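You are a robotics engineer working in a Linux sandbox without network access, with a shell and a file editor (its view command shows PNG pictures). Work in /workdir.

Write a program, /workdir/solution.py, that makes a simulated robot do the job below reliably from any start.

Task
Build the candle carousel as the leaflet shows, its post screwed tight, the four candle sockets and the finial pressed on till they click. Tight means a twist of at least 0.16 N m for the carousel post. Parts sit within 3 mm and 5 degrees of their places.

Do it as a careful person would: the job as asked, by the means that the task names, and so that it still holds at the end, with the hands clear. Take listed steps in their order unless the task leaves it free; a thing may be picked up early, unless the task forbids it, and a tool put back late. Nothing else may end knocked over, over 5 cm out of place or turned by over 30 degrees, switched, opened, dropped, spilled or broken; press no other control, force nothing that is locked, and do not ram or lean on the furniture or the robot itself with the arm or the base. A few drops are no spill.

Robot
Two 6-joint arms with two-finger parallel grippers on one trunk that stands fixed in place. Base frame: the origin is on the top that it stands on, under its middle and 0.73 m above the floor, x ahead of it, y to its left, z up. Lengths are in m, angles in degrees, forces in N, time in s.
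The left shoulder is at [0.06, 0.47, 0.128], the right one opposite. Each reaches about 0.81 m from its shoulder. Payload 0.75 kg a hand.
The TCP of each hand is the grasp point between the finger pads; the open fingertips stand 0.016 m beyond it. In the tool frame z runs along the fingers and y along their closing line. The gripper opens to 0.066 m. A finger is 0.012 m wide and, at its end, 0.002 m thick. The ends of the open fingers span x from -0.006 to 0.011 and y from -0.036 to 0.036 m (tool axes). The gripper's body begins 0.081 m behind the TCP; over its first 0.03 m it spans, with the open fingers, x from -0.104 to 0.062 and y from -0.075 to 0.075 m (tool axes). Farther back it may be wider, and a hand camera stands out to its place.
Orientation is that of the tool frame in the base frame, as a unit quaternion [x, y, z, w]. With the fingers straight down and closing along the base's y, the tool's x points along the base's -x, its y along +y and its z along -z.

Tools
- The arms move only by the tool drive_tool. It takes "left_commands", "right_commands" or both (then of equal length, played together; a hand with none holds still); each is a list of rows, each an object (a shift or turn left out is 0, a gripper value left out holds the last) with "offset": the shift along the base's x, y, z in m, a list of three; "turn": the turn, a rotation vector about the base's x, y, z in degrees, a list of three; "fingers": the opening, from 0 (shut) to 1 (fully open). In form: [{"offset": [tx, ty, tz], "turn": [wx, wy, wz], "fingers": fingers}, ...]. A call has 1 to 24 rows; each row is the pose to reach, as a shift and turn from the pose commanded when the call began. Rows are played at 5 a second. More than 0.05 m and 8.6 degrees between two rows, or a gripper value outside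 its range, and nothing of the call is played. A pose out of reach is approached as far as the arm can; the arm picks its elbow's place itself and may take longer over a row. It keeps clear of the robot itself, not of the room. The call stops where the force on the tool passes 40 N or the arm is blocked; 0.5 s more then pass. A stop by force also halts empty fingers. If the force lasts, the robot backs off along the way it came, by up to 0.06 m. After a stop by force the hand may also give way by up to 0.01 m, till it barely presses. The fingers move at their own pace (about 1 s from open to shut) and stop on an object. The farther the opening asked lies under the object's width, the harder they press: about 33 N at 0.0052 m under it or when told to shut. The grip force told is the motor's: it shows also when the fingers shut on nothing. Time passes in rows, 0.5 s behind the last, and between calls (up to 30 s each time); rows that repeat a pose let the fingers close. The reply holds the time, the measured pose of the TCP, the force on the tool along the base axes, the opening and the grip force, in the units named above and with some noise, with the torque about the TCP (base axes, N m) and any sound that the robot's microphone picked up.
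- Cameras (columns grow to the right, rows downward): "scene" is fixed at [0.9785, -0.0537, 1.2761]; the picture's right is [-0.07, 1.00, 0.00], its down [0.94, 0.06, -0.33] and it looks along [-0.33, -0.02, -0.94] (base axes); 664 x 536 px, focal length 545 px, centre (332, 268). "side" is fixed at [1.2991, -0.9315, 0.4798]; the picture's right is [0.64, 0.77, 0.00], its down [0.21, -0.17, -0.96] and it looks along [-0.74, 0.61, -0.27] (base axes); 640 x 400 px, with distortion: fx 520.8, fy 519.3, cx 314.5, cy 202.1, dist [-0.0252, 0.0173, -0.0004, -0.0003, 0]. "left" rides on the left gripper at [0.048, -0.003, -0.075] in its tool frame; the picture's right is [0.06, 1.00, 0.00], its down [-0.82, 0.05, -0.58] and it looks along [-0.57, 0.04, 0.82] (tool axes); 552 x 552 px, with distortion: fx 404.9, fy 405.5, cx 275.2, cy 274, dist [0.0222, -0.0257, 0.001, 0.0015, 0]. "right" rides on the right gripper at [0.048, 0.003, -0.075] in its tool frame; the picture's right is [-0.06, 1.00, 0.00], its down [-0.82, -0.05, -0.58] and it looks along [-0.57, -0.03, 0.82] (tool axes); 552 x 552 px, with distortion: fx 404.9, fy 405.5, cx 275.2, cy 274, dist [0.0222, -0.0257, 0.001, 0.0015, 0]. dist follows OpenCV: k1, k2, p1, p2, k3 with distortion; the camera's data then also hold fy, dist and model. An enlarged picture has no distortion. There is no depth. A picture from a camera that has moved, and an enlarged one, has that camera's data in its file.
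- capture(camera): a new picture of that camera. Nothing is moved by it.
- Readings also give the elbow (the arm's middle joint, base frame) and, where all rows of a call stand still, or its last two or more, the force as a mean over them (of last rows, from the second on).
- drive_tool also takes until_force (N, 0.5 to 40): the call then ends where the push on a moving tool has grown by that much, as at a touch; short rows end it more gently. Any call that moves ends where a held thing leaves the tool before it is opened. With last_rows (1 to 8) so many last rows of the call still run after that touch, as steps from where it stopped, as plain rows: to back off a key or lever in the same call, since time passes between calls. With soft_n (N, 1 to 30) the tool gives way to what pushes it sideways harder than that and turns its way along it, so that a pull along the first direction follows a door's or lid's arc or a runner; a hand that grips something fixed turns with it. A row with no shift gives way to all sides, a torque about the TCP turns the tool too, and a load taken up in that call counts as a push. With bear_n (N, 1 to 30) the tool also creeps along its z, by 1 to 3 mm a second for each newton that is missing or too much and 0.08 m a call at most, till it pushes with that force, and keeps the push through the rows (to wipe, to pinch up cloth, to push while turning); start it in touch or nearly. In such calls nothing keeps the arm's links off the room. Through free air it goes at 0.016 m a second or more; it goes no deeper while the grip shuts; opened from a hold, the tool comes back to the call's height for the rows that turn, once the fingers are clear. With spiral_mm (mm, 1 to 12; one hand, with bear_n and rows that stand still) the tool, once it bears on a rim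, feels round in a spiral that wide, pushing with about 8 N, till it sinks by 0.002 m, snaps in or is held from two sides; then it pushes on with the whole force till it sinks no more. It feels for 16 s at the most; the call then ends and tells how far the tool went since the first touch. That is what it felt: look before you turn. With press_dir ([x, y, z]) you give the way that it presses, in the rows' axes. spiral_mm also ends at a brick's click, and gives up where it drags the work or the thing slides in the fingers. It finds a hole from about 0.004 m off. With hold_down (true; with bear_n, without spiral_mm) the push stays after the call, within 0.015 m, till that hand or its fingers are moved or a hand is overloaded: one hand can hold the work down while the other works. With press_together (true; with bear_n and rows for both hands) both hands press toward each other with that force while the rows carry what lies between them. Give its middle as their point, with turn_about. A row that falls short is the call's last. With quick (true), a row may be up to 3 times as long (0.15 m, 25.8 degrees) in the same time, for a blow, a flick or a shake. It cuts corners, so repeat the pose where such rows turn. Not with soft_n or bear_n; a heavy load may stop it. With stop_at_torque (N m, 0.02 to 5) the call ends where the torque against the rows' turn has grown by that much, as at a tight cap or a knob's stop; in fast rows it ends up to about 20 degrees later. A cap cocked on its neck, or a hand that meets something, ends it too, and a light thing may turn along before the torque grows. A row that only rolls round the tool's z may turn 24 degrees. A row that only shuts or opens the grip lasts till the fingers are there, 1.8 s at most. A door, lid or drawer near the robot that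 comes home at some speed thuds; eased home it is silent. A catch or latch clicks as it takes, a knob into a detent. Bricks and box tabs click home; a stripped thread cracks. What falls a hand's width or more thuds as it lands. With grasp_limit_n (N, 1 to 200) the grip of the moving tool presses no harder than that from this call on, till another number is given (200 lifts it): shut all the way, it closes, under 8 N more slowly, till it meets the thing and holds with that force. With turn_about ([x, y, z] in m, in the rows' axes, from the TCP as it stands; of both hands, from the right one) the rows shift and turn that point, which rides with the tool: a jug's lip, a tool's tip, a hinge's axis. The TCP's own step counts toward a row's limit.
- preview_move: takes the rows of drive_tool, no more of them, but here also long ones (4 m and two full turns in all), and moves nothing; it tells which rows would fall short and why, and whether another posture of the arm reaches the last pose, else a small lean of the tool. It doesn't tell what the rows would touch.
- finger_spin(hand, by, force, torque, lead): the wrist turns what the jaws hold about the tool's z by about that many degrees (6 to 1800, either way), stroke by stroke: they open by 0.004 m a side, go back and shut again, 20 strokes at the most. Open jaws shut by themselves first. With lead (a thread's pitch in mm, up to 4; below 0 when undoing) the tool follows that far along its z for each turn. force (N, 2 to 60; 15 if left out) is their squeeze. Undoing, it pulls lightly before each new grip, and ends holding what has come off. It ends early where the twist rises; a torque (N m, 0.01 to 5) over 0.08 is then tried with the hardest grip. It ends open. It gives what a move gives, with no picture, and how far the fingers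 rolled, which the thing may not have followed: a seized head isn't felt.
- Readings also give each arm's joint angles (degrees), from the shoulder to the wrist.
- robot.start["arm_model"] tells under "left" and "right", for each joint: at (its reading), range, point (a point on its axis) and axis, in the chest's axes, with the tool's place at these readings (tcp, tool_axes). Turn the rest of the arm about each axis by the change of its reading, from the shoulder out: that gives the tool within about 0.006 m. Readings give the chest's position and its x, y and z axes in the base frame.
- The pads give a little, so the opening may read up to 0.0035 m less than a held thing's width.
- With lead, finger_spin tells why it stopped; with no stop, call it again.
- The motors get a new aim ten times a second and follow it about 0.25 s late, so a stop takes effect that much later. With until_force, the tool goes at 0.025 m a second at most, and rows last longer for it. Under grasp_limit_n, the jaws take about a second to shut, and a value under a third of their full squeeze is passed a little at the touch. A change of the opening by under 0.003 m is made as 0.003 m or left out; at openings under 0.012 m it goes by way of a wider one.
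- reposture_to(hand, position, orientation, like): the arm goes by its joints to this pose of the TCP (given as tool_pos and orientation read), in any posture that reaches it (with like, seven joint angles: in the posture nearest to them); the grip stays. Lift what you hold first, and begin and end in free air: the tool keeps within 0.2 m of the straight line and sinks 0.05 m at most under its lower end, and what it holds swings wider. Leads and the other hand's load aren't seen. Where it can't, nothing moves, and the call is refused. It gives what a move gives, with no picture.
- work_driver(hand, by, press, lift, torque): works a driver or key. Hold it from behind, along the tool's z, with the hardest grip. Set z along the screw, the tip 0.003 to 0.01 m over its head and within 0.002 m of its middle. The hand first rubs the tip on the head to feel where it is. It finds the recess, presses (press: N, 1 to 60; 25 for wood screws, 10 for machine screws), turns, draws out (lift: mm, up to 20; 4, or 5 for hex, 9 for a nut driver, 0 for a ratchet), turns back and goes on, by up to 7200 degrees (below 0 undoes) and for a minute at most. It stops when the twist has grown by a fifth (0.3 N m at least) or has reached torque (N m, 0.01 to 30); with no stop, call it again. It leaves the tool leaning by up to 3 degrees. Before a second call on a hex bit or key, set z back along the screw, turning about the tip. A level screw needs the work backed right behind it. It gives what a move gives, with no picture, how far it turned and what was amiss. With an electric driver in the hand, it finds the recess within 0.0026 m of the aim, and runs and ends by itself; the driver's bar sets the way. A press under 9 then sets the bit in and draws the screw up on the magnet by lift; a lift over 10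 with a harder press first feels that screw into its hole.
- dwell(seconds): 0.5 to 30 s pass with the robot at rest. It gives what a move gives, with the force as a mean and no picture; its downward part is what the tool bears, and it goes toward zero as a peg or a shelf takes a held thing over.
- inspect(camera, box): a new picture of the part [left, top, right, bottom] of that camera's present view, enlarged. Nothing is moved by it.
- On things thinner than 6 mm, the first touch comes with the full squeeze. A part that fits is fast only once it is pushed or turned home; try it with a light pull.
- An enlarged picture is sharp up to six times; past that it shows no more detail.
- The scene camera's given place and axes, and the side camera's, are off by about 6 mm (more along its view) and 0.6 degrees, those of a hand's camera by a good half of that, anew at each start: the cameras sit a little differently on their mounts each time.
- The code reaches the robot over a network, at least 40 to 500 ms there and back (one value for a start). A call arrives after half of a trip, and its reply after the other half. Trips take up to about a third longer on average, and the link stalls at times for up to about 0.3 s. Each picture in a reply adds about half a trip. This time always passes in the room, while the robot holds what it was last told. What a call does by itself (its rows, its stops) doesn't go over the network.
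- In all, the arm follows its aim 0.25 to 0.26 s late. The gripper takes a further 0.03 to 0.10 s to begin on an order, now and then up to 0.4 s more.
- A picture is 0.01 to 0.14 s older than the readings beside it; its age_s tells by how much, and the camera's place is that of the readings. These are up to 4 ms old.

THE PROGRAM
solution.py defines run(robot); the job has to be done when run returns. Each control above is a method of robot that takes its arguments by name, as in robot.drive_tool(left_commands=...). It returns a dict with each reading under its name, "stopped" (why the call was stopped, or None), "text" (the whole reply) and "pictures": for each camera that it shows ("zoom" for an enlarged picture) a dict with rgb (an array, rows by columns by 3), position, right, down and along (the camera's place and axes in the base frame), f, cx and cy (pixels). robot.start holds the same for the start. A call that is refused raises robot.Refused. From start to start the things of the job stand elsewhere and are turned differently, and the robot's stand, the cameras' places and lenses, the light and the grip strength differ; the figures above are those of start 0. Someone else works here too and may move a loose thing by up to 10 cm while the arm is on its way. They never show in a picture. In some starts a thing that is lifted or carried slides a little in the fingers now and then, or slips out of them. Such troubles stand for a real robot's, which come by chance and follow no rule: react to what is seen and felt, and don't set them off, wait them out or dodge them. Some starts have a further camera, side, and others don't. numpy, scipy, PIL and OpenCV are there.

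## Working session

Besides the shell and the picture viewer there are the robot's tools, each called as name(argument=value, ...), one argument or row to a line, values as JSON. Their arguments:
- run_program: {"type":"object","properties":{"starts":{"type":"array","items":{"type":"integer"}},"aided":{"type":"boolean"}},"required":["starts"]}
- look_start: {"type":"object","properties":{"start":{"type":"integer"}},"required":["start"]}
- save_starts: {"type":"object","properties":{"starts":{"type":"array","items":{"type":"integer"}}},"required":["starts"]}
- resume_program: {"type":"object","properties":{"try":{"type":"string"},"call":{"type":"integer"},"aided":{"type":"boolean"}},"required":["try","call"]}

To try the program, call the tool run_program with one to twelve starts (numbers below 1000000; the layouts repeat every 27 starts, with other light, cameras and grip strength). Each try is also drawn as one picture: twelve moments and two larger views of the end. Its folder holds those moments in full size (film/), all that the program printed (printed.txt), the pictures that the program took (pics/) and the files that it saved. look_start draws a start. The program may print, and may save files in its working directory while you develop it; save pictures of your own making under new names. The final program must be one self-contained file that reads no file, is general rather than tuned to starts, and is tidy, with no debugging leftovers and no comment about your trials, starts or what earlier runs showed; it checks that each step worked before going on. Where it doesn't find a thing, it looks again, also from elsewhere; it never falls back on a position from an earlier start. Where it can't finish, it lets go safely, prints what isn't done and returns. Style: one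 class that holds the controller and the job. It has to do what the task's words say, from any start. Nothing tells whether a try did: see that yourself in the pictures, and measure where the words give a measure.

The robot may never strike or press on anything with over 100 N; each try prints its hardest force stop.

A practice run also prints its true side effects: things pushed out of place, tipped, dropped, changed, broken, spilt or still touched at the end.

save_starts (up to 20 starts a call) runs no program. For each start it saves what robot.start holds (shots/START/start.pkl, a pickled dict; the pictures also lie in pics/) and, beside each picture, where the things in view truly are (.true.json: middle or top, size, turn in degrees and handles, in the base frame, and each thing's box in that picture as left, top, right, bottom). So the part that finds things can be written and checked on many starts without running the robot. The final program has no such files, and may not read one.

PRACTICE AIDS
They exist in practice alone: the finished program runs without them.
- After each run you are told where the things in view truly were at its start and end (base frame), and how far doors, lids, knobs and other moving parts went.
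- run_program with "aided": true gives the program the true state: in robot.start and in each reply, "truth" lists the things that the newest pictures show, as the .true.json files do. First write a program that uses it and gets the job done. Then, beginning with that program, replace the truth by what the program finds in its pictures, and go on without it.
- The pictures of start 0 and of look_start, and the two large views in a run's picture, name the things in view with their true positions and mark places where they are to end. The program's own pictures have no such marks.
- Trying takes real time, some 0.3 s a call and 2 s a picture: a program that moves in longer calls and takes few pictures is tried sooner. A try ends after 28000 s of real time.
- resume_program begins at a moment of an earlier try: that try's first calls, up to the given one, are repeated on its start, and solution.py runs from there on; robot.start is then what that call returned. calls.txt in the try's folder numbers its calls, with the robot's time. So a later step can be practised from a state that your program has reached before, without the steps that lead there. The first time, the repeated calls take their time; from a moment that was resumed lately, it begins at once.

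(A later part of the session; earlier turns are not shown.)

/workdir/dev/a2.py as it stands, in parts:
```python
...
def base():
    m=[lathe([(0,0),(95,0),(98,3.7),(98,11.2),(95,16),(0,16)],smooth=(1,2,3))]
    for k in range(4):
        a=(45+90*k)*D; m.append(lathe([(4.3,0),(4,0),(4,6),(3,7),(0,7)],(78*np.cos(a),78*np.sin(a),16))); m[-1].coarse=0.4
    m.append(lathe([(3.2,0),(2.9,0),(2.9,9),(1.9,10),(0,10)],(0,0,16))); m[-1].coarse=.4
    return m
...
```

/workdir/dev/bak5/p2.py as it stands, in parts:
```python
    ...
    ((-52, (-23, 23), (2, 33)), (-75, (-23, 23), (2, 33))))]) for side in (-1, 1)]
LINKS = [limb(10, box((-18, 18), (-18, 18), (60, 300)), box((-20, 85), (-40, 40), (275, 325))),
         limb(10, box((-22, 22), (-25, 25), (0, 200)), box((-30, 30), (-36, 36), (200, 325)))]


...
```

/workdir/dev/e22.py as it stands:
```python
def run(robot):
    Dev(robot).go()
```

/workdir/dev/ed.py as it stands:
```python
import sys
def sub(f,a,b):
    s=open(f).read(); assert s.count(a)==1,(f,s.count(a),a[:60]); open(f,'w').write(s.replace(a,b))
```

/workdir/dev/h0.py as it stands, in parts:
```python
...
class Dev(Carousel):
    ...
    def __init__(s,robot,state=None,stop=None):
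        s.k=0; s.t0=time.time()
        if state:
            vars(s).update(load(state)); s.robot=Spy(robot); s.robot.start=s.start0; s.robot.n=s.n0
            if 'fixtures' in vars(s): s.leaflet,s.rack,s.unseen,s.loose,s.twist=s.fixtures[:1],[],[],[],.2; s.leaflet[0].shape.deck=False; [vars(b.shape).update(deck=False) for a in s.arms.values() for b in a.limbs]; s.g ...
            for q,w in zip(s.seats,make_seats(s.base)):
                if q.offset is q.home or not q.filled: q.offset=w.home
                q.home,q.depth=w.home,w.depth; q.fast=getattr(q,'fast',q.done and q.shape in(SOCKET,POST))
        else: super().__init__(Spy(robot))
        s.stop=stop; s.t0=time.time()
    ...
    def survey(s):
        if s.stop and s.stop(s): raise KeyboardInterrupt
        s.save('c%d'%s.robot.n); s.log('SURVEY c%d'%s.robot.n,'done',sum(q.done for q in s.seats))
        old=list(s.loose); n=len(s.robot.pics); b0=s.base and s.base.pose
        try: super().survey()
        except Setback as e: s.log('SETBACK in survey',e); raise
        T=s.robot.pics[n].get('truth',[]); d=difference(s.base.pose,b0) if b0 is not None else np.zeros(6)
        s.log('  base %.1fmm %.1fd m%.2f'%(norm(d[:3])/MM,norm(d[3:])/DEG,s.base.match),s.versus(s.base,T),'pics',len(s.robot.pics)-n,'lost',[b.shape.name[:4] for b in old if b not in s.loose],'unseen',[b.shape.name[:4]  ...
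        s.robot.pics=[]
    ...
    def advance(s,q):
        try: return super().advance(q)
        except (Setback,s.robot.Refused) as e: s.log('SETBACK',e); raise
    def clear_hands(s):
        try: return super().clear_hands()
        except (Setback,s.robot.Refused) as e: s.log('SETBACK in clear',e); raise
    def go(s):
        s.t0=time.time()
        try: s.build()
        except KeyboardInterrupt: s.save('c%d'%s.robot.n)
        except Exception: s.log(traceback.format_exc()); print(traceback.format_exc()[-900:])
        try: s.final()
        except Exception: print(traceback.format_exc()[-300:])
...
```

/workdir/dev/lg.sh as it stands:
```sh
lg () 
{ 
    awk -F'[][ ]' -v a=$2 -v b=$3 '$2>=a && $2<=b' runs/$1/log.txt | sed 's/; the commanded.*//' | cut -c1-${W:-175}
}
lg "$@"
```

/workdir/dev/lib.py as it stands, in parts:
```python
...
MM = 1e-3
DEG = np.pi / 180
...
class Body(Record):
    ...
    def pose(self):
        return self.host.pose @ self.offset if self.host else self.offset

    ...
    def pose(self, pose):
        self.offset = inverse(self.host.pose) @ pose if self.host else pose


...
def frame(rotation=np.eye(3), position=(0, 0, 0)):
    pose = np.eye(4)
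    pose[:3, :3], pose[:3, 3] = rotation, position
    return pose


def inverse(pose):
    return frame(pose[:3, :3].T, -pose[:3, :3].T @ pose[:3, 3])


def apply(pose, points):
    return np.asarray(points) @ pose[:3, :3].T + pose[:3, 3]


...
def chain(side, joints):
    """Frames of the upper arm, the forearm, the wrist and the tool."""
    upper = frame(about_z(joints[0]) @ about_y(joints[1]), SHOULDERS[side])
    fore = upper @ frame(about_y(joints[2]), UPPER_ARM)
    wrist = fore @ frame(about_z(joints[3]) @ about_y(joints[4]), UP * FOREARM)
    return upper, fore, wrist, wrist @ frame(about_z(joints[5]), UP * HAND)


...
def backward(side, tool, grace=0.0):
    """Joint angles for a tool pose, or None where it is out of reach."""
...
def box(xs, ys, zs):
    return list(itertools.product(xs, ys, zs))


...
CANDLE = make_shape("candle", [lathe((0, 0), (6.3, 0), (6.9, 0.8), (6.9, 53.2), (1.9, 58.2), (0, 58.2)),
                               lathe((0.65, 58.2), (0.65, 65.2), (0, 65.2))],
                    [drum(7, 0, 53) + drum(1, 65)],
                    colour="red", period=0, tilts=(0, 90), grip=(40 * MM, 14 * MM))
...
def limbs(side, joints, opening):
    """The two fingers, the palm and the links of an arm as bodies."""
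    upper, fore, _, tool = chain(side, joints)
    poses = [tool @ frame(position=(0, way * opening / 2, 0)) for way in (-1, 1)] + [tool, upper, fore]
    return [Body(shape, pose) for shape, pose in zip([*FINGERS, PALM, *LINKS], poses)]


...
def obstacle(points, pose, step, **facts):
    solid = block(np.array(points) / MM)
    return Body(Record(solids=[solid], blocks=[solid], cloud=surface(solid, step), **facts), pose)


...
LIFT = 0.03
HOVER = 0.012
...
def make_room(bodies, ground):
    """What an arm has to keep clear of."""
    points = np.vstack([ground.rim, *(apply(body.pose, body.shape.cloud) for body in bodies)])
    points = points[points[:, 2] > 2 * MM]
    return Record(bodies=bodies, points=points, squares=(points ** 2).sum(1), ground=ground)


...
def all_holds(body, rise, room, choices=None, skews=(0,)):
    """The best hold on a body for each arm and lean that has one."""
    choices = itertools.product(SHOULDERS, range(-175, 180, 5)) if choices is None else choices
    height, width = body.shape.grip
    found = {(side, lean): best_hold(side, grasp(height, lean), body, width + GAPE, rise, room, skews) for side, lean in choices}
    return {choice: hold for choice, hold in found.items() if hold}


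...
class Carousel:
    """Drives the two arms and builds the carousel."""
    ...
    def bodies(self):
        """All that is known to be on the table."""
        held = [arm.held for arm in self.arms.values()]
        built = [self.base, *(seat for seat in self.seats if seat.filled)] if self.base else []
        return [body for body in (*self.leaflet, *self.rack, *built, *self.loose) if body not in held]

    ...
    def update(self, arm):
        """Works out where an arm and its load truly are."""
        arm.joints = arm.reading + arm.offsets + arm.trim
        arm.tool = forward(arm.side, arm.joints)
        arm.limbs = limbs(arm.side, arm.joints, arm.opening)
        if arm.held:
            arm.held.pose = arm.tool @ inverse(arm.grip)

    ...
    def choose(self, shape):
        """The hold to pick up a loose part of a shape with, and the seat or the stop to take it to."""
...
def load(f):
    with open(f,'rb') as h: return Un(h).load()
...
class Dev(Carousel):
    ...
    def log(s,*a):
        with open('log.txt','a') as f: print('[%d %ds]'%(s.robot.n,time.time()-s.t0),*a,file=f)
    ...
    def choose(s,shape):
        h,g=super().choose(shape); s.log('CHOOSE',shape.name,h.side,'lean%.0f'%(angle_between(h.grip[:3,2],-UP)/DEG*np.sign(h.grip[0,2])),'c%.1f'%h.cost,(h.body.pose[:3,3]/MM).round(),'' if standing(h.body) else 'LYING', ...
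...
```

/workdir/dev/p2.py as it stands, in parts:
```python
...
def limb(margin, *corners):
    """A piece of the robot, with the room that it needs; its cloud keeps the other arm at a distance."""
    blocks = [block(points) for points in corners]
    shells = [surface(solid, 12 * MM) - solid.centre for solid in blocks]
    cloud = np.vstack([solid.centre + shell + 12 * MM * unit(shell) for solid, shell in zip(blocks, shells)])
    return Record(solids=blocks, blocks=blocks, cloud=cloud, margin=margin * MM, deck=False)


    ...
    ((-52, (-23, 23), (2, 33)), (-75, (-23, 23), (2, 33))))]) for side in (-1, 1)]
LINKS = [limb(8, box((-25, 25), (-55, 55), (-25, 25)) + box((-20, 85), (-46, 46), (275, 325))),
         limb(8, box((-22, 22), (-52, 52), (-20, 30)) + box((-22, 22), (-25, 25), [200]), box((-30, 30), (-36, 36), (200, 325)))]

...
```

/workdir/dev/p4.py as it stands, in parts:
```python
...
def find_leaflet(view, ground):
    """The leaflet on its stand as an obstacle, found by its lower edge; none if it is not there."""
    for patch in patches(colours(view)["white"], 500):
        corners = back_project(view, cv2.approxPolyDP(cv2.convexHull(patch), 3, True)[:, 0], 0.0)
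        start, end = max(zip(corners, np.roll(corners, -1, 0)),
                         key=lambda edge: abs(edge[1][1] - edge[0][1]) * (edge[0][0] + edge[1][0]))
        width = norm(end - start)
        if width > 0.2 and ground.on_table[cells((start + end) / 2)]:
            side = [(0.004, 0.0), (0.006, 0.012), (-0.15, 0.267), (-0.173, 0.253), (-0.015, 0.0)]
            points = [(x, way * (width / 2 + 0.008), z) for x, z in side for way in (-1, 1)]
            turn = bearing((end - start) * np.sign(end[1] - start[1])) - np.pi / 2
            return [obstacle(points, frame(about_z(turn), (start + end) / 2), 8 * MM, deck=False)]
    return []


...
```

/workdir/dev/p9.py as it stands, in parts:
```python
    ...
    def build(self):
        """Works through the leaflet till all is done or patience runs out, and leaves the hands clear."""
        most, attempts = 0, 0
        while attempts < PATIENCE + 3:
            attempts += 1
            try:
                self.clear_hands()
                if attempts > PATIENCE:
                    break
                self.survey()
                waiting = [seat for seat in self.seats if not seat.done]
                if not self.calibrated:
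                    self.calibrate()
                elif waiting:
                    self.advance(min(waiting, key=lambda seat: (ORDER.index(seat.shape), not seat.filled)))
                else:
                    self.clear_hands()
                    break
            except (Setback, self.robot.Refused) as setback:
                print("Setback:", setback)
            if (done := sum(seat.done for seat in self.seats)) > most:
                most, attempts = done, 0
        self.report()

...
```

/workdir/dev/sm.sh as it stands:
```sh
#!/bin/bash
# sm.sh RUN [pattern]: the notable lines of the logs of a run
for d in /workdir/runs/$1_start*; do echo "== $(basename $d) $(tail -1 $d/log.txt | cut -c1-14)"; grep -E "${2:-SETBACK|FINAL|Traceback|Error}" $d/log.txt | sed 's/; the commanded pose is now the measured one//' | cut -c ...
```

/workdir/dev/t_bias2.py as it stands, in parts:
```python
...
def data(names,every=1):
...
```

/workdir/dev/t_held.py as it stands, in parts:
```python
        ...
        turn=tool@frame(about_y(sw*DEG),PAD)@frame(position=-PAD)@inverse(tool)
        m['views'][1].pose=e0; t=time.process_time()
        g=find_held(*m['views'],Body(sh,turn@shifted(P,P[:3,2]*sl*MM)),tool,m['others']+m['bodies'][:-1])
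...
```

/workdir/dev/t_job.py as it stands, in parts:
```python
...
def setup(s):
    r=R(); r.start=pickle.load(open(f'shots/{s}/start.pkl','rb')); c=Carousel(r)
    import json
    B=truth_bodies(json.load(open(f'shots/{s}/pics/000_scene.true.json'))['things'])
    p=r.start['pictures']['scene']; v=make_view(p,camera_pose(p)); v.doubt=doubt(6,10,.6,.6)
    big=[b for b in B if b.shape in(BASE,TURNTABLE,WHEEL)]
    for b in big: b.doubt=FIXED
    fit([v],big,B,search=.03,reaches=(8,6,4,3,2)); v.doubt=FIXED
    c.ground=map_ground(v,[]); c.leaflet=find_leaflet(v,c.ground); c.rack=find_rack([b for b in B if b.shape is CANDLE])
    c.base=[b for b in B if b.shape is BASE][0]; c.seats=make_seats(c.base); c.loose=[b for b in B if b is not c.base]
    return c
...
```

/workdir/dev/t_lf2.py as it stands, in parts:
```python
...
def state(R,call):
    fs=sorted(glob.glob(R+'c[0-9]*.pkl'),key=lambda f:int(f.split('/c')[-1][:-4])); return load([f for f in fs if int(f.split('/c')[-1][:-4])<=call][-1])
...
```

View /workdir/shots/3/pics/000_scene.png

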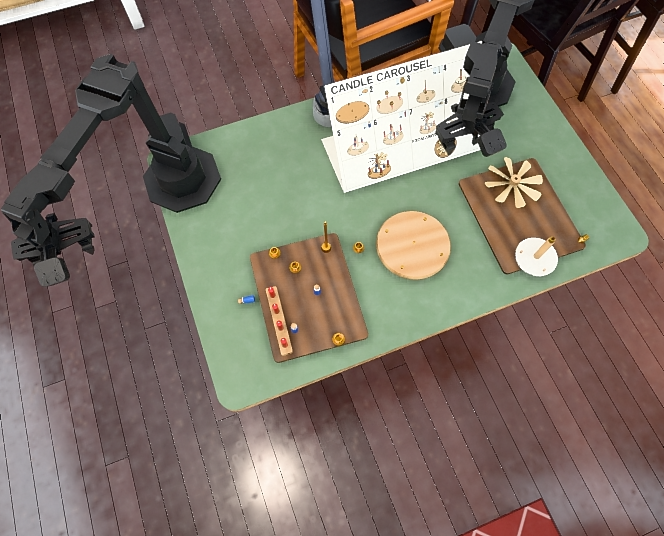

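```bash
cd /workdir/dev; cat t_lf2.py | head -30; cat > t_l4.py <<'E'
from lib import *
import glob,sys
def raw(L):
    v=L.shape.solids[0].vertices; w=np.ptp(v[:,1])
    pts=[(x,y,z) for x,z in [(0.002, 0.0), (-0.155, 0.255), (-0.16, 0.252), (-0.003, 0.0)] for y in(-w/2,w/2)]
    return obstacle(pts,L.pose,3*MM,deck=False)
for s in sys.argv[1:]:
    r='runs/031_start'+s; cs=sorted(glob.glob(r+'/c*.pkl'),key=lambda f:int(f.split('/c')[-1][:-4])); st=load(cs[4]); L=raw(st['leaflet'][0])
    P=apply(L.pose,L.shape.cloud); print('start',s,(L.pose[:2,3]*1e3).round(1),'w',(np.ptp(L.shape.solids[0].vertices[:,1])*1e3).round(1)); out=[]
    for f in sorted(glob.glob(r+'/m*.pkl')):
        m=load(f); f0,f1=m['views'][0].hands[:2]; tool=frame(f0.pose[:3,:3],(f0.pose[:3,3]+f1.pose[:3,3])/2)
        other=m['views'][0].hands[5].pose[1,3]; side='left' if other<0 else 'right'
        j=backward(side,tool,.3)
        if j is None: continue
        for k,b in enumerate(limbs(side,j,.03)):
            loc=apply(inverse(b.pose),P)
            for q,sol in enumerate(b.shape.blocks):
                d=(loc@sol.planes[:,:3].T+sol.planes[:,3]).max(1)
                if d.min()<.016: out.append('%s %s%d.%d %.0f@%s'%(f[-7:-4],side[0],k,q,d.min()*1e3,','.join('%.0f'%x for x in loc[d.argmin()]*1e3)))
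    print(' | '.join(out))
E
python t_l4.py 3 9 0 1 8; cat /tmp/j2.txt | sed -E 's/ [0-9]s//g' | cut -c1-420
```

```text
import json,sys,glob
from lib import *
def state(R,call):
    fs=sorted(glob.glob(R+'c[0-9]*.pkl'),key=lambda f:int(f.split('/c')[-1][:-4])); return load([f for f in fs if int(f.split('/c')[-1][:-4])<=call][-1])
def near(s,call,k,side,fwd=0,run='031',op=.02):
    R='runs/%s_start%d/'%(run,s); st=state(R,call); m=load(R+'m%03d.pkl'%k); lf=st['leaflet'][0]
    j=backward(side,backed_off(m['t0'],-fwd),20*DEG); print(s,call,(j/DEG).round(1),m['t0'][:3,3])
    out=[]
    for b in [lf]+m['others']+m['bodies'][:-1]:
        P=apply(b.pose,b.shape.cloud)
        for n,l in zip(('f','f','palm','upper','fore'),limbs(side,j,op)):
            Q=apply(inverse(l.pose),P); d=np.min([(Q@S.planes[:,:3].T+S.planes[:,3]).max(1) for S in l.shape.blocks],0); out.append((round(d.min()*1e3),n,getattr(b.shape,'name','leaflet'),(Q[d.argmin()]*1e3).round().tolist()))
    for o in sorted(out)[:4]: print('   ',o)
if __name__=='__main__':
    near(1,1261,126,'right',.05); near(0,923,86,'right'); near(8,1260,int(sys.argv[1]),sys.argv[2])
start 3 [276.9 152.6] w 420.5
034 l3.0 -24@39,-27,170 | 035 l3.0 -24@39,-26,169 | 036 l3.0 -24@40,-26,170 | 037 l3.0 -15@47,-31,164 | 038 l3.0 -18@45,-31,165 | 039 l3.0 -15@48,-31,164 | 043 l3.0 -5@58,3,163 | 044 l3.0 -14@49,3,166 | 045 l3.0 -19@42,-31,155 | 046 l3.0 -19@41,-32,155 | 047 l3.0 -19@41,-32,155 | 048 l3.0 -15@46,-36,156 | 049 l3.0 -20@41,-30,156 | 050 l3.0 -21@39,-30,157 | 051 l3.0 -21@40,-30,156 | 058 l3.0 -22@41,-7,168 | 059 l3.0 -31@32,-10,170 | 060 l3.0 -36@28,-7,175 | 061 l3.0 -35@29,-7,174 | 062 l3.0 -36@29,-8,175 | 063 l3.0 -36@28,-7,175 | 064 l3.0 -35@29,-8,174 | 065 l3.0 -36@28,-8,175 | 066 l3.0 -36@28,-7,175 | 067 l3.0 -36@28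,-8,175 | 068 l3.0 -36@28,-7,175 | 069 l3.0 -36@28,-8,175 | 070 l3.0 -36@28,-7,175 | 071 l3.0 -37@28,-7,175 | 072 l3.0 -37@28,-7,175 | 073 l3.0 -11@50,-40,157 | 074 l3.0 -14@46,-37,157 | 075 l3.0 -16@45,-35,157 | 076 l3.0 -16@44,-35,157 | 077 l3.0 -16@45,-35,157 | 078 l3.0 -16@44,-35,157 | 079 l3.0 -16@44,-35,157 | 080 l3.0 -16@45,-35,157 | 081 l3.0 -16@44,-35,157 | 082 l3.0 -16@44,-35,157 | 083 l3.0 -16@45,-35,157 | 084 l3.0 -16@44,-35,157 | 085 l3.0 -16@45,-35,157 | 088 l3.0 -14@48,-32,164 | 089 l3.0 -12@50,-32,163 | 090 l3.0 -18@45,-32,164 | 091 l3.0 7@68,-33,156 | 131 l3.0 2@64,2,161 | 132 l3.0 -12@51,3,166 | 133 l3.0 -21@38,-30,156 | 134 l3.0 -20@41,-31,155 | 135 l3.0 -20@40,-31,155 | 136 l3.0 -16@44,-35,155 | 139 l3.0 -26@36,-24,169 | 140 l3.0 -26@37,-24,169 | 141 l3.0 -25@37,-25,170 | 142 l3.0 -15@47,-30,164 | 145 l3.0 0@58,-50,144 | 146 l3.0 0@59,-50,143 | 147 l3.0 0@58,-50,143 | 148 l3.0 -0@58,-50,143 | 149 l3.0 11@66,-60,135 | 150 l3.0 -21@42,-28,166 | 151 l3.0 -19@44,-28,166 | 152 l3.0 -19@44,-28,166
start 9 [305.6 -42.2] w 421.1
003 r3.0 13@92,33,246 | 004 r3.0 10@90,33,247 | 005 r3.0 10@90,33,247 | 007 r3.0 12@91,36,246 | 008 r3.0 8@87,36,247 | 009 r3.0 10@89,36,246 | 015 r3.0 11@88,56,239 | 016 r3.0 11@89,56,239 | 017 r3.0 10@88,56,240 | 019 r3.0 13@90,59,238 | 020 r3.0 13@91,58,238 | 021 r3.0 13@90,59,238 | 033 r3.0 -8@72,40,250 | 033 r4.0 11@33,63,-8 | 034 r3.0 -8@72,40,250 | 034 r4.0 12@33,64,-7 | 035 r3.0 -8@71,40,250 | 035 r4.0 11@33,62,-9 | 036 r3.0 -8@72,40,249 | 036 r4.0 11@33,62,-10 | 037 r3.0 -8@71,40,250 | 037 r4.0 10@32,62,-11 | 038 r3.0 -8@71,40,250 | 038 r4.0 10@32,62,-11 | 039 r3.0 -8@70,40,250 | 039 r4.0 10@32,61,-13 | 040 r3.0 -9@68,40,250 | 040 r4.0 9@30,61,-14 | 043 l2.0 14@34,-91,-61 | 084 r3.0 -8@71,40,252 | 085 r3.0 -11@67,37,252 | 085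 r4.0 11@33,62,-4 | 086 r3.0 -9@71,39,251 | 087 r3.0 -9@70,39,252 | 087 r4.0 16@38,66,5 | 088 r3.0 15@94,42,244 | 098 l2.0 12@30,-90,-64 | 099 l0.1 15@36,-48,-38 | 099 l2.0 6@24,-84,-70 | 113 r3.0 13@90,58,238 | 114 r3.0 12@90,57,239 | 115 r3.0 12@89,58,239 | 119 r3.0 -15@66,11,256 | 119 r4.0 10@32,60,43 | 120 r3.0 -17@64,12,257 | 120 r4.0 8@29,58,39 | 121 r3.0 -16@65,13,256 | 121 r4.0 7@29,58,38 | 122 r3.0 -17@64,13,256 | 122 r4.0 7@29,58,38 | 123 r3.0 -15@66,13,256 | 123 r4.0 9@31,59,41 | 124 r3.0 -15@66,13,256 | 124 r4.0 6@28,56,39 | 130 l2.0 13@32,-90,-62
start 0 [279.2 -54.8] w 420.5
003 r3.0 14@88,60,217 | 004 r3.0 14@87,60,218 | 005 r3.0 14@87,59,217 | 008 r3.0 15@87,61,216 | 009 r3.0 15@88,61,216 | 011 r3.0 16@88,62,216 | 015 r3.0 -8@68,40,229 | 015 r4.0 15@37,66,-25 | 016 r3.0 -7@68,41,229 | 016 r4.0 15@37,66,-25 | 017 r3.0 -8@68,40,229 | 017 r4.0 14@36,65,-28 | 018 r3.0 7@82,53,229 | 024 r3.0 15@87,61,213 | 025 r3.0 15@88,61,213 | 026 r3.0 15@88,61,213 | 031 r3.0 11@83,57,216 | 032 r3.0 11@83,57,216 | 036 r3.0 -1@73,47,222 | 037 r3.0 -3@72,45,223 | 038 r3.0 -5@70,43,224 | 039 r3.0 -5@68,43,224 | 040 r3.0 14@87,60,215 | 046 r3.0 -3@71,44,224 | 047 r3.0 -2@73,46,223 | 048 r3.0 -2@72,46,223 | 049 r3.0 10@85,56,221 | 078 r3.0 16@89,61,215 | 079 r3.0 15@89,61,215 | 080 r3.0 15@88,61,215 | 084 r3.0 -14@62,35,234 | 084 r4.0 10@32,62,-18 | 085 r3.0 -14@62,34,233 | 085 r4.0 9@31,61,-20 | 086 r3.0 -15@61,33,234 | 086 r4.0 8@30,60,-21 | 089 l2.0 16@36,-93,-60 | 098 l2.0 15@35,-93,-62 | 105 r3.0 16@89,61,219 | 106 r3.0 16@89,61,219 | 107 r3.0 15@87,61,219 | 111 r3.0 -9@67,39,232 | 112 r3.0 -9@67,39,232 | 113 r3.0 -9@67,40,233 | 114 r3.0 -9@67,40,233 | 115 r3.0 -9@66,40,233 | 116 r3.0 -8@69,41,232
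start 1 [262.4  42.4] w 421.1
126 r1.1 16@39,48,-40 | 126 r2.0 9@29,87,-68 | 147 r2.0 14@34,92,-61
start 8 [260.9 -23.4] w 419.2

start 9 [466.  56.]
```

```bash
cd /workdir/dev; ./lg.sh 031_start9 395 425 | cut -c1-170; echo; ./lg.sh 031_start9 512 545 | cut -c1-170; echo; ./lg.sh 031_start0 915 935 | cut -c1-170; grep -h "^41[3-7]\b\|^52[4-7]\b" runs/031_start9/calls.txt | cut -c1-200 | head -12; ls runs/031_start9 | head -8; ls runs/031_start9/film | head -20
```

```text
[396 940s]   lowered 10 calls [-0.1 -2.1 23.  -0.1 -0.  -0.1]
[398 944s]   m38 tool 0.9mm 0.1d | base 0.0mm 0.0d m0.88 vs(1.2 -0.5 0.0 t0/0 y0) | sock 0.9mm 0.1d m0.86 vs(1.5 -1.0 0.4 t0/0)
[406 969s]   m39 tool 0.2mm 0.0d | base 0.0mm 0.0d m0.88 vs(1.2 -0.5 0.1 t0/0 y0) | sock 0.2mm 0.1d m0.87 vs(1.0 -0.7 0.3 t0/0)
[414 990s]   m40 tool 0.8mm 0.1d | base 0.0mm 0.0d m0.89 vs(1.2 -0.5 0.1 t0/0 y0) | sock 0.8mm 0.1d m0.88 vs(1.3 -0.3 0.4 t0/0)
[416 996s]   !! stopped in row 4 (right hand): the arm was blocked (upper arm on something outside)
[416 996s] SETBACK the right arm was stopped in row 4 (right hand): the arm was blocked (upper arm on something outside)
[418 1002s]   grip [ 0.1 -0.  -0.   0.1  0.1 -0.1] w19.2 G30  vs(1.2 -0.6 -0.9 t1/0)

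[516 1208s]   m52 tool 0.1mm 0.0d | post 0.1mm 0.1d m0.85 vs(-0.1 -0.3 0.2 t0/0)
[525 1223s]   grip [-1.8 -0.1  2.4 -0.  -1.9  0. ] w7.0 G30  vs(-0.4 -0.4 -0.7 t1/0)
[526 1228s]   !! stopped in row 13 (right hand): the arm was blocked
[526 1228s] SETBACK the right arm was stopped in row 13 (right hand): the arm was blocked
[528 1234s]   grip [-0.2  0.1  0.7 -0.1 -0.9  0. ] w7.0 G30  vs(0.4 -0.1 -1.1 t3/0)
[541 1258s]   lowered 9 calls [ 1.6 -1.3  0.9  0.3  0.1 -0.1]
[545 1265s]   m53 tool 0.3mm 0.1d | post 0.6mm 0.4d m0.78 vs(0.5 0.4 -0.7 t0/0)

[915 2508s]   m85 tool 0.5mm 0.3d | turn 0.2mm 0.1d m0.72 vs(-0.8 -1.1 -0.1 t0/0 y1) | figu 0.6mm 0.2d m0.82 vs(-1.6 -0.9 0.8 t1/0)
[923 2531s]   m86 tool 0.4mm 0.1d | turn 0.2mm 0.0d m0.71 vs(-0.7 -1.1 0.1 t0/0 y1) | figu 0.4mm 0.1d m0.82 vs(-1.0 -0.9 1.3 t0/0)
[924 2535s]   !! stopped in row 4 (right hand): the arm was blocked
[924 2535s] SETBACK the right arm was stopped in row 4 (right hand): the arm was blocked
[932 2569s]   grip [-0.8 -0.1  1.4  0.6 -2.4 -0.4] w16.6 G33  vs(-0.8 0.2 -1.1 t3/0)
413 768.6 s capture
414 769.2 s inspect
415 771.3 s drive_tool
416 772.9 s drive_tool
417 775.6 s drive_tool
524 964.1 s drive_tool
525 964.5 s capture
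526 968.6 s drive_tool
527 972.3 s drive_tool
c1034.pkl
c1074.pkl
c1130.pkl
c1184.pkl
c1256.pkl
c1286.pkl
c1324.pkl
c1370.pkl
00_0s.png
01_105s.png
02_276s.png
03_604s.png
04_852s.png
05_1250s.png
06_1804s.png
07_2016s.png
08_2420s.png
09_2644s.png
10_3086s.png
11_3273s.png
```

```bash
cd /workdir/dev; cat > t_l5.py <<'E'
from lib import *
import glob,sys
def raw(L):
    v=L.shape.solids[0].vertices; w=np.ptp(v[:,1])
    pts=[(x,y,z) for x,z in [(0.002, 0.0), (-0.155, 0.255), (-0.16, 0.252), (-0.003, 0.0)] for y in(-w/2,w/2)]
    return obstacle(pts,L.pose,3*MM,deck=False)
Z=2.2; im=np.full((760,1500,3),255,np.uint8)
def px(p,k):
    a,b=[(p[0],p[2]),(p[1],p[2]),(p[0],p[1]+.2)][k]; return (int(k*500+[130,250,130][k]+a*1e3*Z),int(740-b*1e3*Z+0))
todo=[]
for s in '039':
    r='runs/031_start'+s; cs=sorted(glob.glob(r+'/c*.pkl'),key=lambda f:int(f.split('/c')[-1][:-4])); st=load(cs[4]); L=raw(st['leaflet'][0])
    P=apply(L.pose,L.shape.cloud)
    for f in sorted(glob.glob(r+'/m*.pkl')):
        m=load(f); f0,f1=m['views'][0].hands[:2]; tool=frame(f0.pose[:3,:3],(f0.pose[:3,3]+f1.pose[:3,3])/2); k=int(f[-7:-4])
        side='left' if m['views'][0].hands[5].pose[1,3]<0 else 'right'
        j=backward(side,tool,.3)
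        if j is None: continue
        Q=apply(inverse(chain(side,j)[0]),P); Q[:,1]=abs(Q[:,1])
        Q=Q[(Q[:,0]<.11)&(Q[:,1]<.075)&(Q[:,0]>-.05)]
        hit=(s=='9' and 33<=k<=40) or (s=='0' and 84<=k<=86)
        if len(Q): todo.append((hit,s,Q))
        if len(Q) and (hit or k%8==0) : print(s,k,hit,(j/DEG).round(0),end=' ; ')
for hit,s,Q in sorted(todo,key=lambda t:t[0]):
    c=((255,0,0) if s=='9' else (255,0,255)) if hit else {'0':(0,150,0),'3':(0,0,255),'9':(0,190,190)}[s]
    for p in Q:
        for k in range(3): cv2.circle(im,px(p,k),1,c,-1)
for k in range(3):
    for a in range(-50,120,10):
        for b in range(100,340,10):
            p=[np.array([a,0,b]),np.array([0,a,b]),np.array([a,b-200,0])][k]*1e-3
            cv2.circle(im,px(p,k),2 if a%50==0 and b%50==0 else 0,(0,0,0),-1)
cv2.imwrite('/tmp/m.png',im[:560,:,::-1])
E
python t_l5.py
```

```text
0 8 False [52. 44. 55. -0. 66.  2.] ; 0 16 False [ 58.  47.  53.   7.  50. -13.] ; 0 24 False [47. 53. 45. -1. 48.  2.] ; 0 32 False [ 48.  55.  39. -15.  87. -47.] ; 0 40 False [ 51.  46.  63.  36.  19. -42.] ; 0 48 False [54. 51. 43. -3. 57.  7.] ; 0 80 False [51. 44. 57.  3. 54. -5.] ; 0 84 True [ 60.  48.  48. -14.  51.  28.] ; 0 85 True [ 60.  48.  50. -15.  50.  28.] ; 0 86 True [ 61.  49.  49. -15.  51.  28.] ; 0 112 False [60. 46. 49.  2. 55. -5.] ; 3 48 False [-35.  37.  63.  -6.  60.  17.] ; 3 64 False [-53.  35.  78.  40.  44. -68.] ; 3 72 False [-53.  35.  78.  40.  44. -69.] ; 3 80 False [ -36.   36.   86.  -50.   33. -105.] ; 3 88 False [-43.  27.  52.  -4.  66.   7.] ; 3 136 False [-35.  40.  51.  -7.  72.  23.] ; 3 152 False [-45.  29.  54.   2.  67.  -3.] ; 9 8 False [54. 42. 59. -1. 64.  4.] ; 9 16 False [45. 47. 54.  0. 49. -1.] ; 9 33 True [ 51.  48.  55.  39.  44. -58.] ; 9 34 True [ 51.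  48.  56.  39.  43. -59.] ; 9 35 True [ 51.  48.  56.  39.  43. -59.] ; 9 36 True [ 51.  48.  56.  39.  43. -59.] ; 9 37 True [ 51.  48.  56.  39.  43. -59.] ; 9 38 True [ 51.  48.  56.  38.  44. -58.] ; 9 39 True [ 51.  48.  57.  38.  43. -58.] ; 9 40 True [ 51.  49.  56.  39.  43. -59.] ; 9 88 False [52. 40. 54.  4. 66. -8.] ; 9 120 False [59. 47. 47. -1. 51.  2.] ; 
```

View /tmp/m.png

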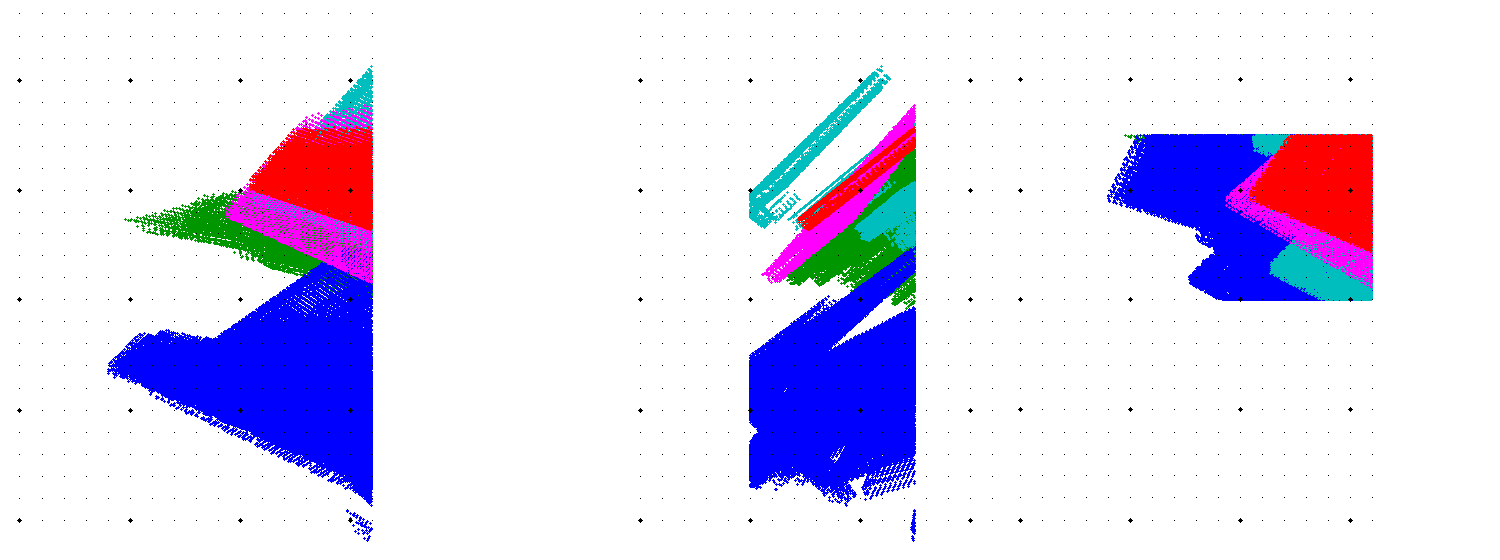

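```bash
cd /workdir/dev; pkill -f t_job.py; python - <<'E'
from ed import sub
sub('p2.py','''LINKS = [limb(8, box((-25, 25), (-55, 55), (-25, 25)) + box((-20, 85), (-46, 46), (275, 325))),
         limb(8, box((-22, 22), (-52, 52), (-20, 30)) + box((-22, 22), (-25, 25), [200]), box((-30, 30), (-36, 36), (200, 325)))]''',
'''LINKS = [limb(10, box((-18, 18), (-18, 18), (60, 300)),
              box((-18, 18), (-18, 18), [195]) + box((-20, 60), (-46, 46), [240]) + box((-20, 85), (-46, 46), (275, 325))),
         limb(10, box((-22, 22), (-46, 46), (-20, 30)) + box((-22, 22), (-25, 25), [200]), box((-30, 30), (-36, 36), (200, 325)))]''')
sub('p4.py','''            side = [(0.004, 0.0), (0.006, 0.012), (-0.15, 0.267), (-0.173, 0.253), (-0.015, 0.0)]
            points = [(x, way * (width / 2 + 0.008), z) for x, z in side for way in (-1, 1)]
''','''            side = [(0.002, 0.0), (0.005, 0.014), (-0.131, 0.235), (-0.155, 0.255), (-0.16, 0.252), (-0.003, 0.0)]
            points = [(x, y, z) for x, z in side for y in (-width / 2, width / 2)]
''')
E
./mk e22.py
python - <<'E'
from t_job import *
import json
t=json.load(open('shots/3/pics/000_scene.true.json')); print([x['name'] for x in t['things']])
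E
grep -n "leaflet" runs/031_start3/printed.txt | head -3; ls runs/ | grep 010_
```

```text
['carousel base', 'carousel candle', 'carousel candle', 'carousel candle', 'carousel candle', 'carousel turntable', 'choir figure', 'choir figure', 'choir figure', 'carousel fan wheel', 'carousel post', 'candle socket', 'candle socket', 'candle socket', 'candle socket', 'carousel finial']
010_start0
010_start1
010_start11
010_start14
010_start15
010_start16
010_start2
010_start3
010_start4
010_start6
010_start8
010_start9
```

```bash
cd /workdir/dev; sed -n 1,14p t_sp2.py | cut -c1-220; python - <<'E'
import pickle
L=pickle.load(open('runs/010_start3/log.pkl','rb')); print(type(L),len(L)); 
for e in L[:6]: print(type(e), list(e.keys())[:8] if isinstance(e,dict) else [type(x) for x in e])
E
```

```text
from t_spot import *
import lib
ims=[]
for s in [int(a) for a in sys.argv[1:]] or S27+S10:
    V,B=data(s); v=V[0]; t=time.time(); g=map_ground(v,[]); fx=find_leaflet(v,g); found=[]
    for w in V[1:4]: found+=spot([w],[BASE,WHEEL,TURNTABLE],g,fx+found)
    Z=V[4:] or V[1:]
    for w in Z: found+=spot([w],[CANDLE],g,fx+found)
    fx+=find_rack([b for b in found if b.shape is CANDLE])
    found=[b for b in found if b.shape is not CANDLE]
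    for w in Z: found+=spot([w],[CANDLE,FIGURE,SOCKET,POST,FINIAL],g,fx+found)
    out=''; used=[]
    for b in B:
        c=min((f for f in found if f.shape is b.shape),key=lambda f:norm(middle_of(f)-middle_of(b)),default=None)
<class 'list'> 4
<class 'dict'> ['stopped', 'text', 'taken', 'truth', 'pictures']
<class 'dict'> ['stopped', 'text', '2.38 times; it has an f, cx and cy of its own', 'truth', 'pictures']
<class 'dict'> ['stopped', 'text', '2.64 times; it has an f, cx and cy of its own', 'truth', 'pictures']
<class 'dict'> ['stopped', 'text', '2.67 times; it has an f, cx and cy of its own', 'truth', 'pictures']
```

```bash
cd /workdir/dev; sed -n 1,16p t_spot.py | cut -c1-240
```

```text
import sys,pickle,time
from lib import *
from dbg import draw,sheet,label
ALL=[BASE,*ORDER]
def data(s):
    if os.path.exists(f'runs/027_start{s}'):
        log=load(f'runs/027_start{s}/log.pkl'); V=[v for v,t in log]; T=log[0][1]
        for v in V: v.image=v.image.astype(np.float32)
    else:
        log=pickle.load(open(f'runs/010_start{s}/log.pkl','rb')); T=log[0]['truth']; p=log[0]['pictures']['scene']
        V=[make_view(p,camera_pose(p))]+[make_view(r['pictures']['zoom'],camera_pose(p)) for r in log[1:]]
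    B=truth_bodies(T); v=V[0]; v.doubt=doubt(6,10,.6,.6); big=[Body(b.shape,b.pose) for b in B if b.shape in(BASE,TURNTABLE,WHEEL,POST)]
    for b in big: b.doubt=FIXED
    fit([v],big,search=.03,reaches=(8,6,4,3,2)); v.doubt=FIXED
    for w in V: w.pose=v.pose; w.hands=[]
    return V,B
```

```bash
cd /workdir/dev; python - <<'E'
s=open('t_job.py').read()
a=s.index("    import json"); b=s.index("    c.ground=map_ground")
s=s[:a]+"    import t_spot; V,B=t_spot.data(s); v=V[0]\n"+s[b:]
s=s.replace("print(' | '.join(out))","print(' | '.join(out),flush=True)").replace("time.time()","time.process_time()")
open('t_job.py','w').write(s)
E
(OMP_NUM_THREADS=1 python -u t_job.py 3 9 11 12 13 14 0 1 > /tmp/j1.txt 2>&1 &) ; (OMP_NUM_THREADS=1 python -u t_job.py 15 16 6 7 2 4 5 8 > /tmp/j2.txt 2>&1 &); sleep 560; cat /tmp/j1.txt /tmp/j2.txt | sed -E 's/ [0-9]+s//g; s/ brace//g' | cut -c1-420
```

```text
start 3 [487.  49.]
soc r15 | soc r30 | soc r35 | soc r10>stop | soc l20 | pos r30 | [l 348..240 0.4] | [r 102..-0 0.8] | [l 108..63 0.0] | [r -135..-180 0.5] | tur l35 | fig r25 | fig r30 | fig r55L>stop | fig l20 | can r20 | can r35 | can r35 | can r10>stop | can l25 | whe l25 | fin l95L>stopL | fin l50L
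start 9 [466.  56.]
soc r15 | soc r30 | soc l40 | soc r20>stop | soc l10 | pos r40 | [l 380..245 1.5] | [r 100..28 0.5] | [l 98..53 0.0] | [r None None] | tur l30 | fig r25 | fig r50L | fig r85L>stopL | fig l-60L | can r15 | can r35 | can r45 | can r10>stop | can l15 | whe l20 | fin l90L>stopL | fin l45L
start 11 [477. -19.]
soc r10 | soc r10 | soc r40 | soc r15>stop | soc l10 | pos r25 | [l 373..247 0.9] | [r 116..20 0.2] | [l 478..433 0.0] | [r -64..-109 0.0] | tur l40 | fig r20 | fig r-45 | fig r45 | can r10 | can r15 | can r15>stop | can l10 | can r10>stop | can l35 | whe l35 | fin l135L>stopL | fin l45L
start 12 [464.  39.]
soc r10 | soc r30 | soc r30 | soc r10>stop | soc l10 | pos r30 | [l 370..235 1.5] | [r 112..-2 0.9] | [l 100..55 0.0] | [r -77..-122 0.0] | tur l35 | fig r20 | fig r35 | fig r10>stop | fig l20 | can r10 | can r30 | can r30 | can r10>stop | can l15 | whe l20 | fin l-65L
start 13 [476.  65.]
soc r15 | soc r25 | soc r45 | soc r55 | pos r35 | [l 385..250 1.5] | [r 100..13 0.5] | [l 100..55 0.0] | [r -80..-122 0.0] | tur l30 | fig r30 | fig r30 | fig r85L>stopL | fig l-55L | can r20 | can r30 | can r45 | can r10>stop | can l10 | whe l20 | fin l45L
Traceback (most recent call last):
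  File "/workdir/dev/t_job.py", line 13, in <module>
    c=setup(s); print('start',s,c.base.pose[:2,3]*1e3); out=[]
  File "/workdir/dev/t_job.py", line 7, in setup
    import t_spot; V,B=t_spot.data(s); v=V[0]
                       ~~~~~~~~~~~^^^
  File "/workdir/dev/t_spot.py", line 10, in data
    log=pickle.load(open(f'runs/010_start{s}/log.pkl','rb')); T=log[0]['truth']; p=log[0]['pictures']['scene']
                    ~~~~^^^^^^^^^^^^^^^^^^^^^^^^^^^^^^^^^^^
FileNotFoundError: [Errno 2] No such file or directory: 'runs/010_start14/log.pkl'
start 15 [458.  54.]
soc r10 | soc r25 | soc l35 | soc r-55L | pos r30 | [l 380..245 1.5] | [r 107..23 0.6] | [l 455..410 0.0] | [r -73..-118 0.0] | tur l30 | fig r25 | fig r30 | fig r10>stop | fig l30 | can r15 | can r30 | can r45 | can r10>stop | can l15 | whe l20 | fin l45L
start 16 [471.  81.]
soc r20 | soc r25 | soc l35 | soc r10>stop | soc l10 | pos r35 | [l 386..251 1.9] | [r 95..29 0.1] | [l 95..50 0.0] | [r -82..-121 0.0] | tur l30 | fig r30 | fig r45 | fig r10>stop | fig l20 | can r25 | can r30 | can r10>stop | can l10 | can r10>stop | can l35 | whe l20 | fin l45L
Traceback (most recent call last):
  File "/workdir/dev/t_job.py", line 13, in <module>
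    c=setup(s); print('start',s,c.base.pose[:2,3]*1e3); out=[]
  File "/workdir/dev/t_job.py", line 7, in setup
    import t_spot; V,B=t_spot.data(s); v=V[0]
                       ~~~~~~~~~~~^^^
  File "/workdir/dev/t_spot.py", line 10, in data
    log=pickle.load(open(f'runs/010_start{s}/log.pkl','rb')); T=log[0]['truth']; p=log[0]['pictures']['scene']
                    ~~~~^^^^^^^^^^^^^^^^^^^^^^^^^^^^^^^^^^^
FileNotFoundError: [Errno 2] No such file or directory: 'runs/010_start6/log.pkl'
```

```bash
cd /workdir/dev; ./sm.sh 031 "SETBACK" | sed -n '/start1 /,/start13/p' | tail -12; cat > t_j.py <<'E'
from t_lf2 import *
import pickle
class R: Refused=ValueError
def revive(s,call,run='031'):
    st=state('runs/%s_start%d/'%(run,s),call); r=R(); r.start=st['start0']
    c=Carousel.__new__(Carousel); vars(c).update(st); c.robot=r
    for b in c.leaflet+c.rack: b.shape.blocks=b.shape.solids
    return c
if __name__=='__main__':
    c=revive(1,2000); room=make_room(c.bodies(),c.ground)
    for p in c.loose:
        print(p.shape.name,(p.pose[:3,3]*1e3).round(),p.pose[:3,2].round(2))
        if p.shape is CANDLE:
            H=all_holds(p,LIFT,room,skews=(0,-15,15,-30,30)); print(sorted(H))
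    print(c.base.pose[:3,3],[(q.shape.name[:2],(q.pose[:3,3]*1e3).round(),q.filled) for q in c.seats if q.shape is CANDLE])
    for q in c.seats:
        if q.shape is CANDLE and not q.filled: print(sorted(all_holds(q,q.depth+HOVER,make_room([*room.bodies,q],c.ground))))
    try: h,g=c.choose(CANDLE); print(h.side,h.cost,g.pose[:3,3])
    except Setback as e: print(e)
E
OMP_NUM_THREADS=1 python t_j.py
```

```text
[1419 3714s] SETBACK the candle does not go onto its seat
[1480 3860s] SETBACK no candle can be reached and brought to its place
[1482 3869s] SETBACK no candle can be reached and brought to its place
[1484 3878s] SETBACK no candle can be reached and brought to its place
[1486 3888s] SETBACK no candle can be reached and brought to its place
[1488 3897s] SETBACK no candle can be reached and brought to its place
[1490 3906s] SETBACK no candle can be reached and brought to its place
[1492 3916s] SETBACK no candle can be reached and brought to its place
[1494 3926s] SETBACK no candle can be reached and brought to its place
[1496 3937s] SETBACK no candle can be reached and brought to its place
[1498 3947s] SETBACK no candle can be reached and brought to its place
== 031_start13 [40 100s] FINA
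wheel [379. 436.  10.] [0. 0. 1.]
finial [656. 491.   7.] [-0.9   0.43  0.05]
candle [ 405. -113.    7.] [-0.95 -0.3   0.  ]
[('right', -85)]
candle [533. -22.  23.] [-0.94  0.33  0.  ]
[]
[0.47 0.04 0.  ] [('ca', array([519.,  94.,  27.]), False), ('ca', array([409.,  91.,  28.]), True), ('ca', array([412., -19.,  28.]), True), ('ca', array([522., -16.,  27.]), False)]
[('left', -65), ('left', -60), ('left', -55), ('left', -50), ('left', -45), ('left', -40), ('left', -35), ('left', -30), ('left', -25), ('left', -20), ('left', -15), ('left', -10), ('left', 10), ('left', 15), ('left', 20), ('left', 25), ('left', 30), ('left', 35), ('left', 40), ('left', 45), ('left', 50), ('left', 55), ('left', 60), ('left', 65)]
[('right', -65), ('right', -60), ('right', -55), ('right', -50), ('right', -45), ('right', -40), ('right', -35), ('right', -30), ('right', -25), ('right', 25), ('right', 30), ('right', 35), ('right', 40), ('right', 45), ('right', 50), ('right', 55), ('right', 60), ('right', 65)]
right 9.418127679739875 [ 0.35 -0.09  0.01]
```

```bash
cd /workdir/dev; python - <<'E'
from ed import sub
sub('p9.py','except (Setback, self.robot.Refused) as setback:','except (Setback, self.robot.Refused, ValueError, cv2.error) as setback:')
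sub('h0.py','''        except (Setback,s.robot.Refused) as e: s.log('SETBACK',e); raise
''','''        except (Setback,s.robot.Refused) as e: s.log('SETBACK',e); raise
        except Exception: s.log(traceback.format_exc()); raise
''')
sub('h0.py','''        except (Setback,s.robot.Refused) as e: s.log('SETBACK in clear',e); raise
''','''        except (Setback,s.robot.Refused) as e: s.log('SETBACK in clear',e); raise
        except Exception: s.log(traceback.format_exc()); raise
    def calibrate(s):
        try: return super().calibrate()
        except (Setback,s.robot.Refused) as e: s.log('SETBACK in calibrate',e); raise
        except Exception: s.log(traceback.format_exc()); raise
''')
sub('h0.py','''        except Setback as e: s.log('SETBACK in survey',e); raise
''','''        except Setback as e: s.log('SETBACK in survey',e); raise
        except Exception: s.log(traceback.format_exc()); raise
''')
sub('h0.py','''        s.t0=time.time()
        try: s.build()
''','''        s.t0=time.time()
        try:
            import io,contextlib
            buf=io.StringIO()
            with contextlib.redirect_stdout(buf): s.build()
            print(buf.getvalue().count('Setback'),'setbacks;',buf.getvalue().splitlines()[-1][:200])
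''')
E
./mk e22.py; OMP_NUM_THREADS=1 python - <<'E'
# offline smoke test of the survey on saved pictures is not possible; check names at least
import ast,builtins,re
src=open('/workdir/solution.py').read(); t=ast.parse(src)
names={n.id for n in ast.walk(t) if isinstance(n,ast.Name) and isinstance(n.ctx,ast.Load)}
defs={n.id for n in ast.walk(t) if isinstance(n,ast.Name) and isinstance(n.ctx,ast.Store)}|{n.name for n in ast.walk(t) if isinstance(n,(ast.FunctionDef,ast.ClassDef))}|{a.arg for n in ast.walk(t) if isinstance(n,ast.arguments) for a in n.args+n.kwonlyargs+[x for x in(n.vararg,n.kwarg) if x]}|{(a.asname or a.name) for n in ast.walk(t) if isinstance(n,(ast.Import,ast.ImportFrom)) for a in n.names}|{n.name for n in ast.walk(t) if isinstance(n,ast.ExceptHandler)}
print(names-defs-set(dir(builtins))); print('squeeze' in src)
E
df -h /workdir | tail -1
```

```text
set()
False
/dev/vda        252G  6.3G   75G   8% /
```

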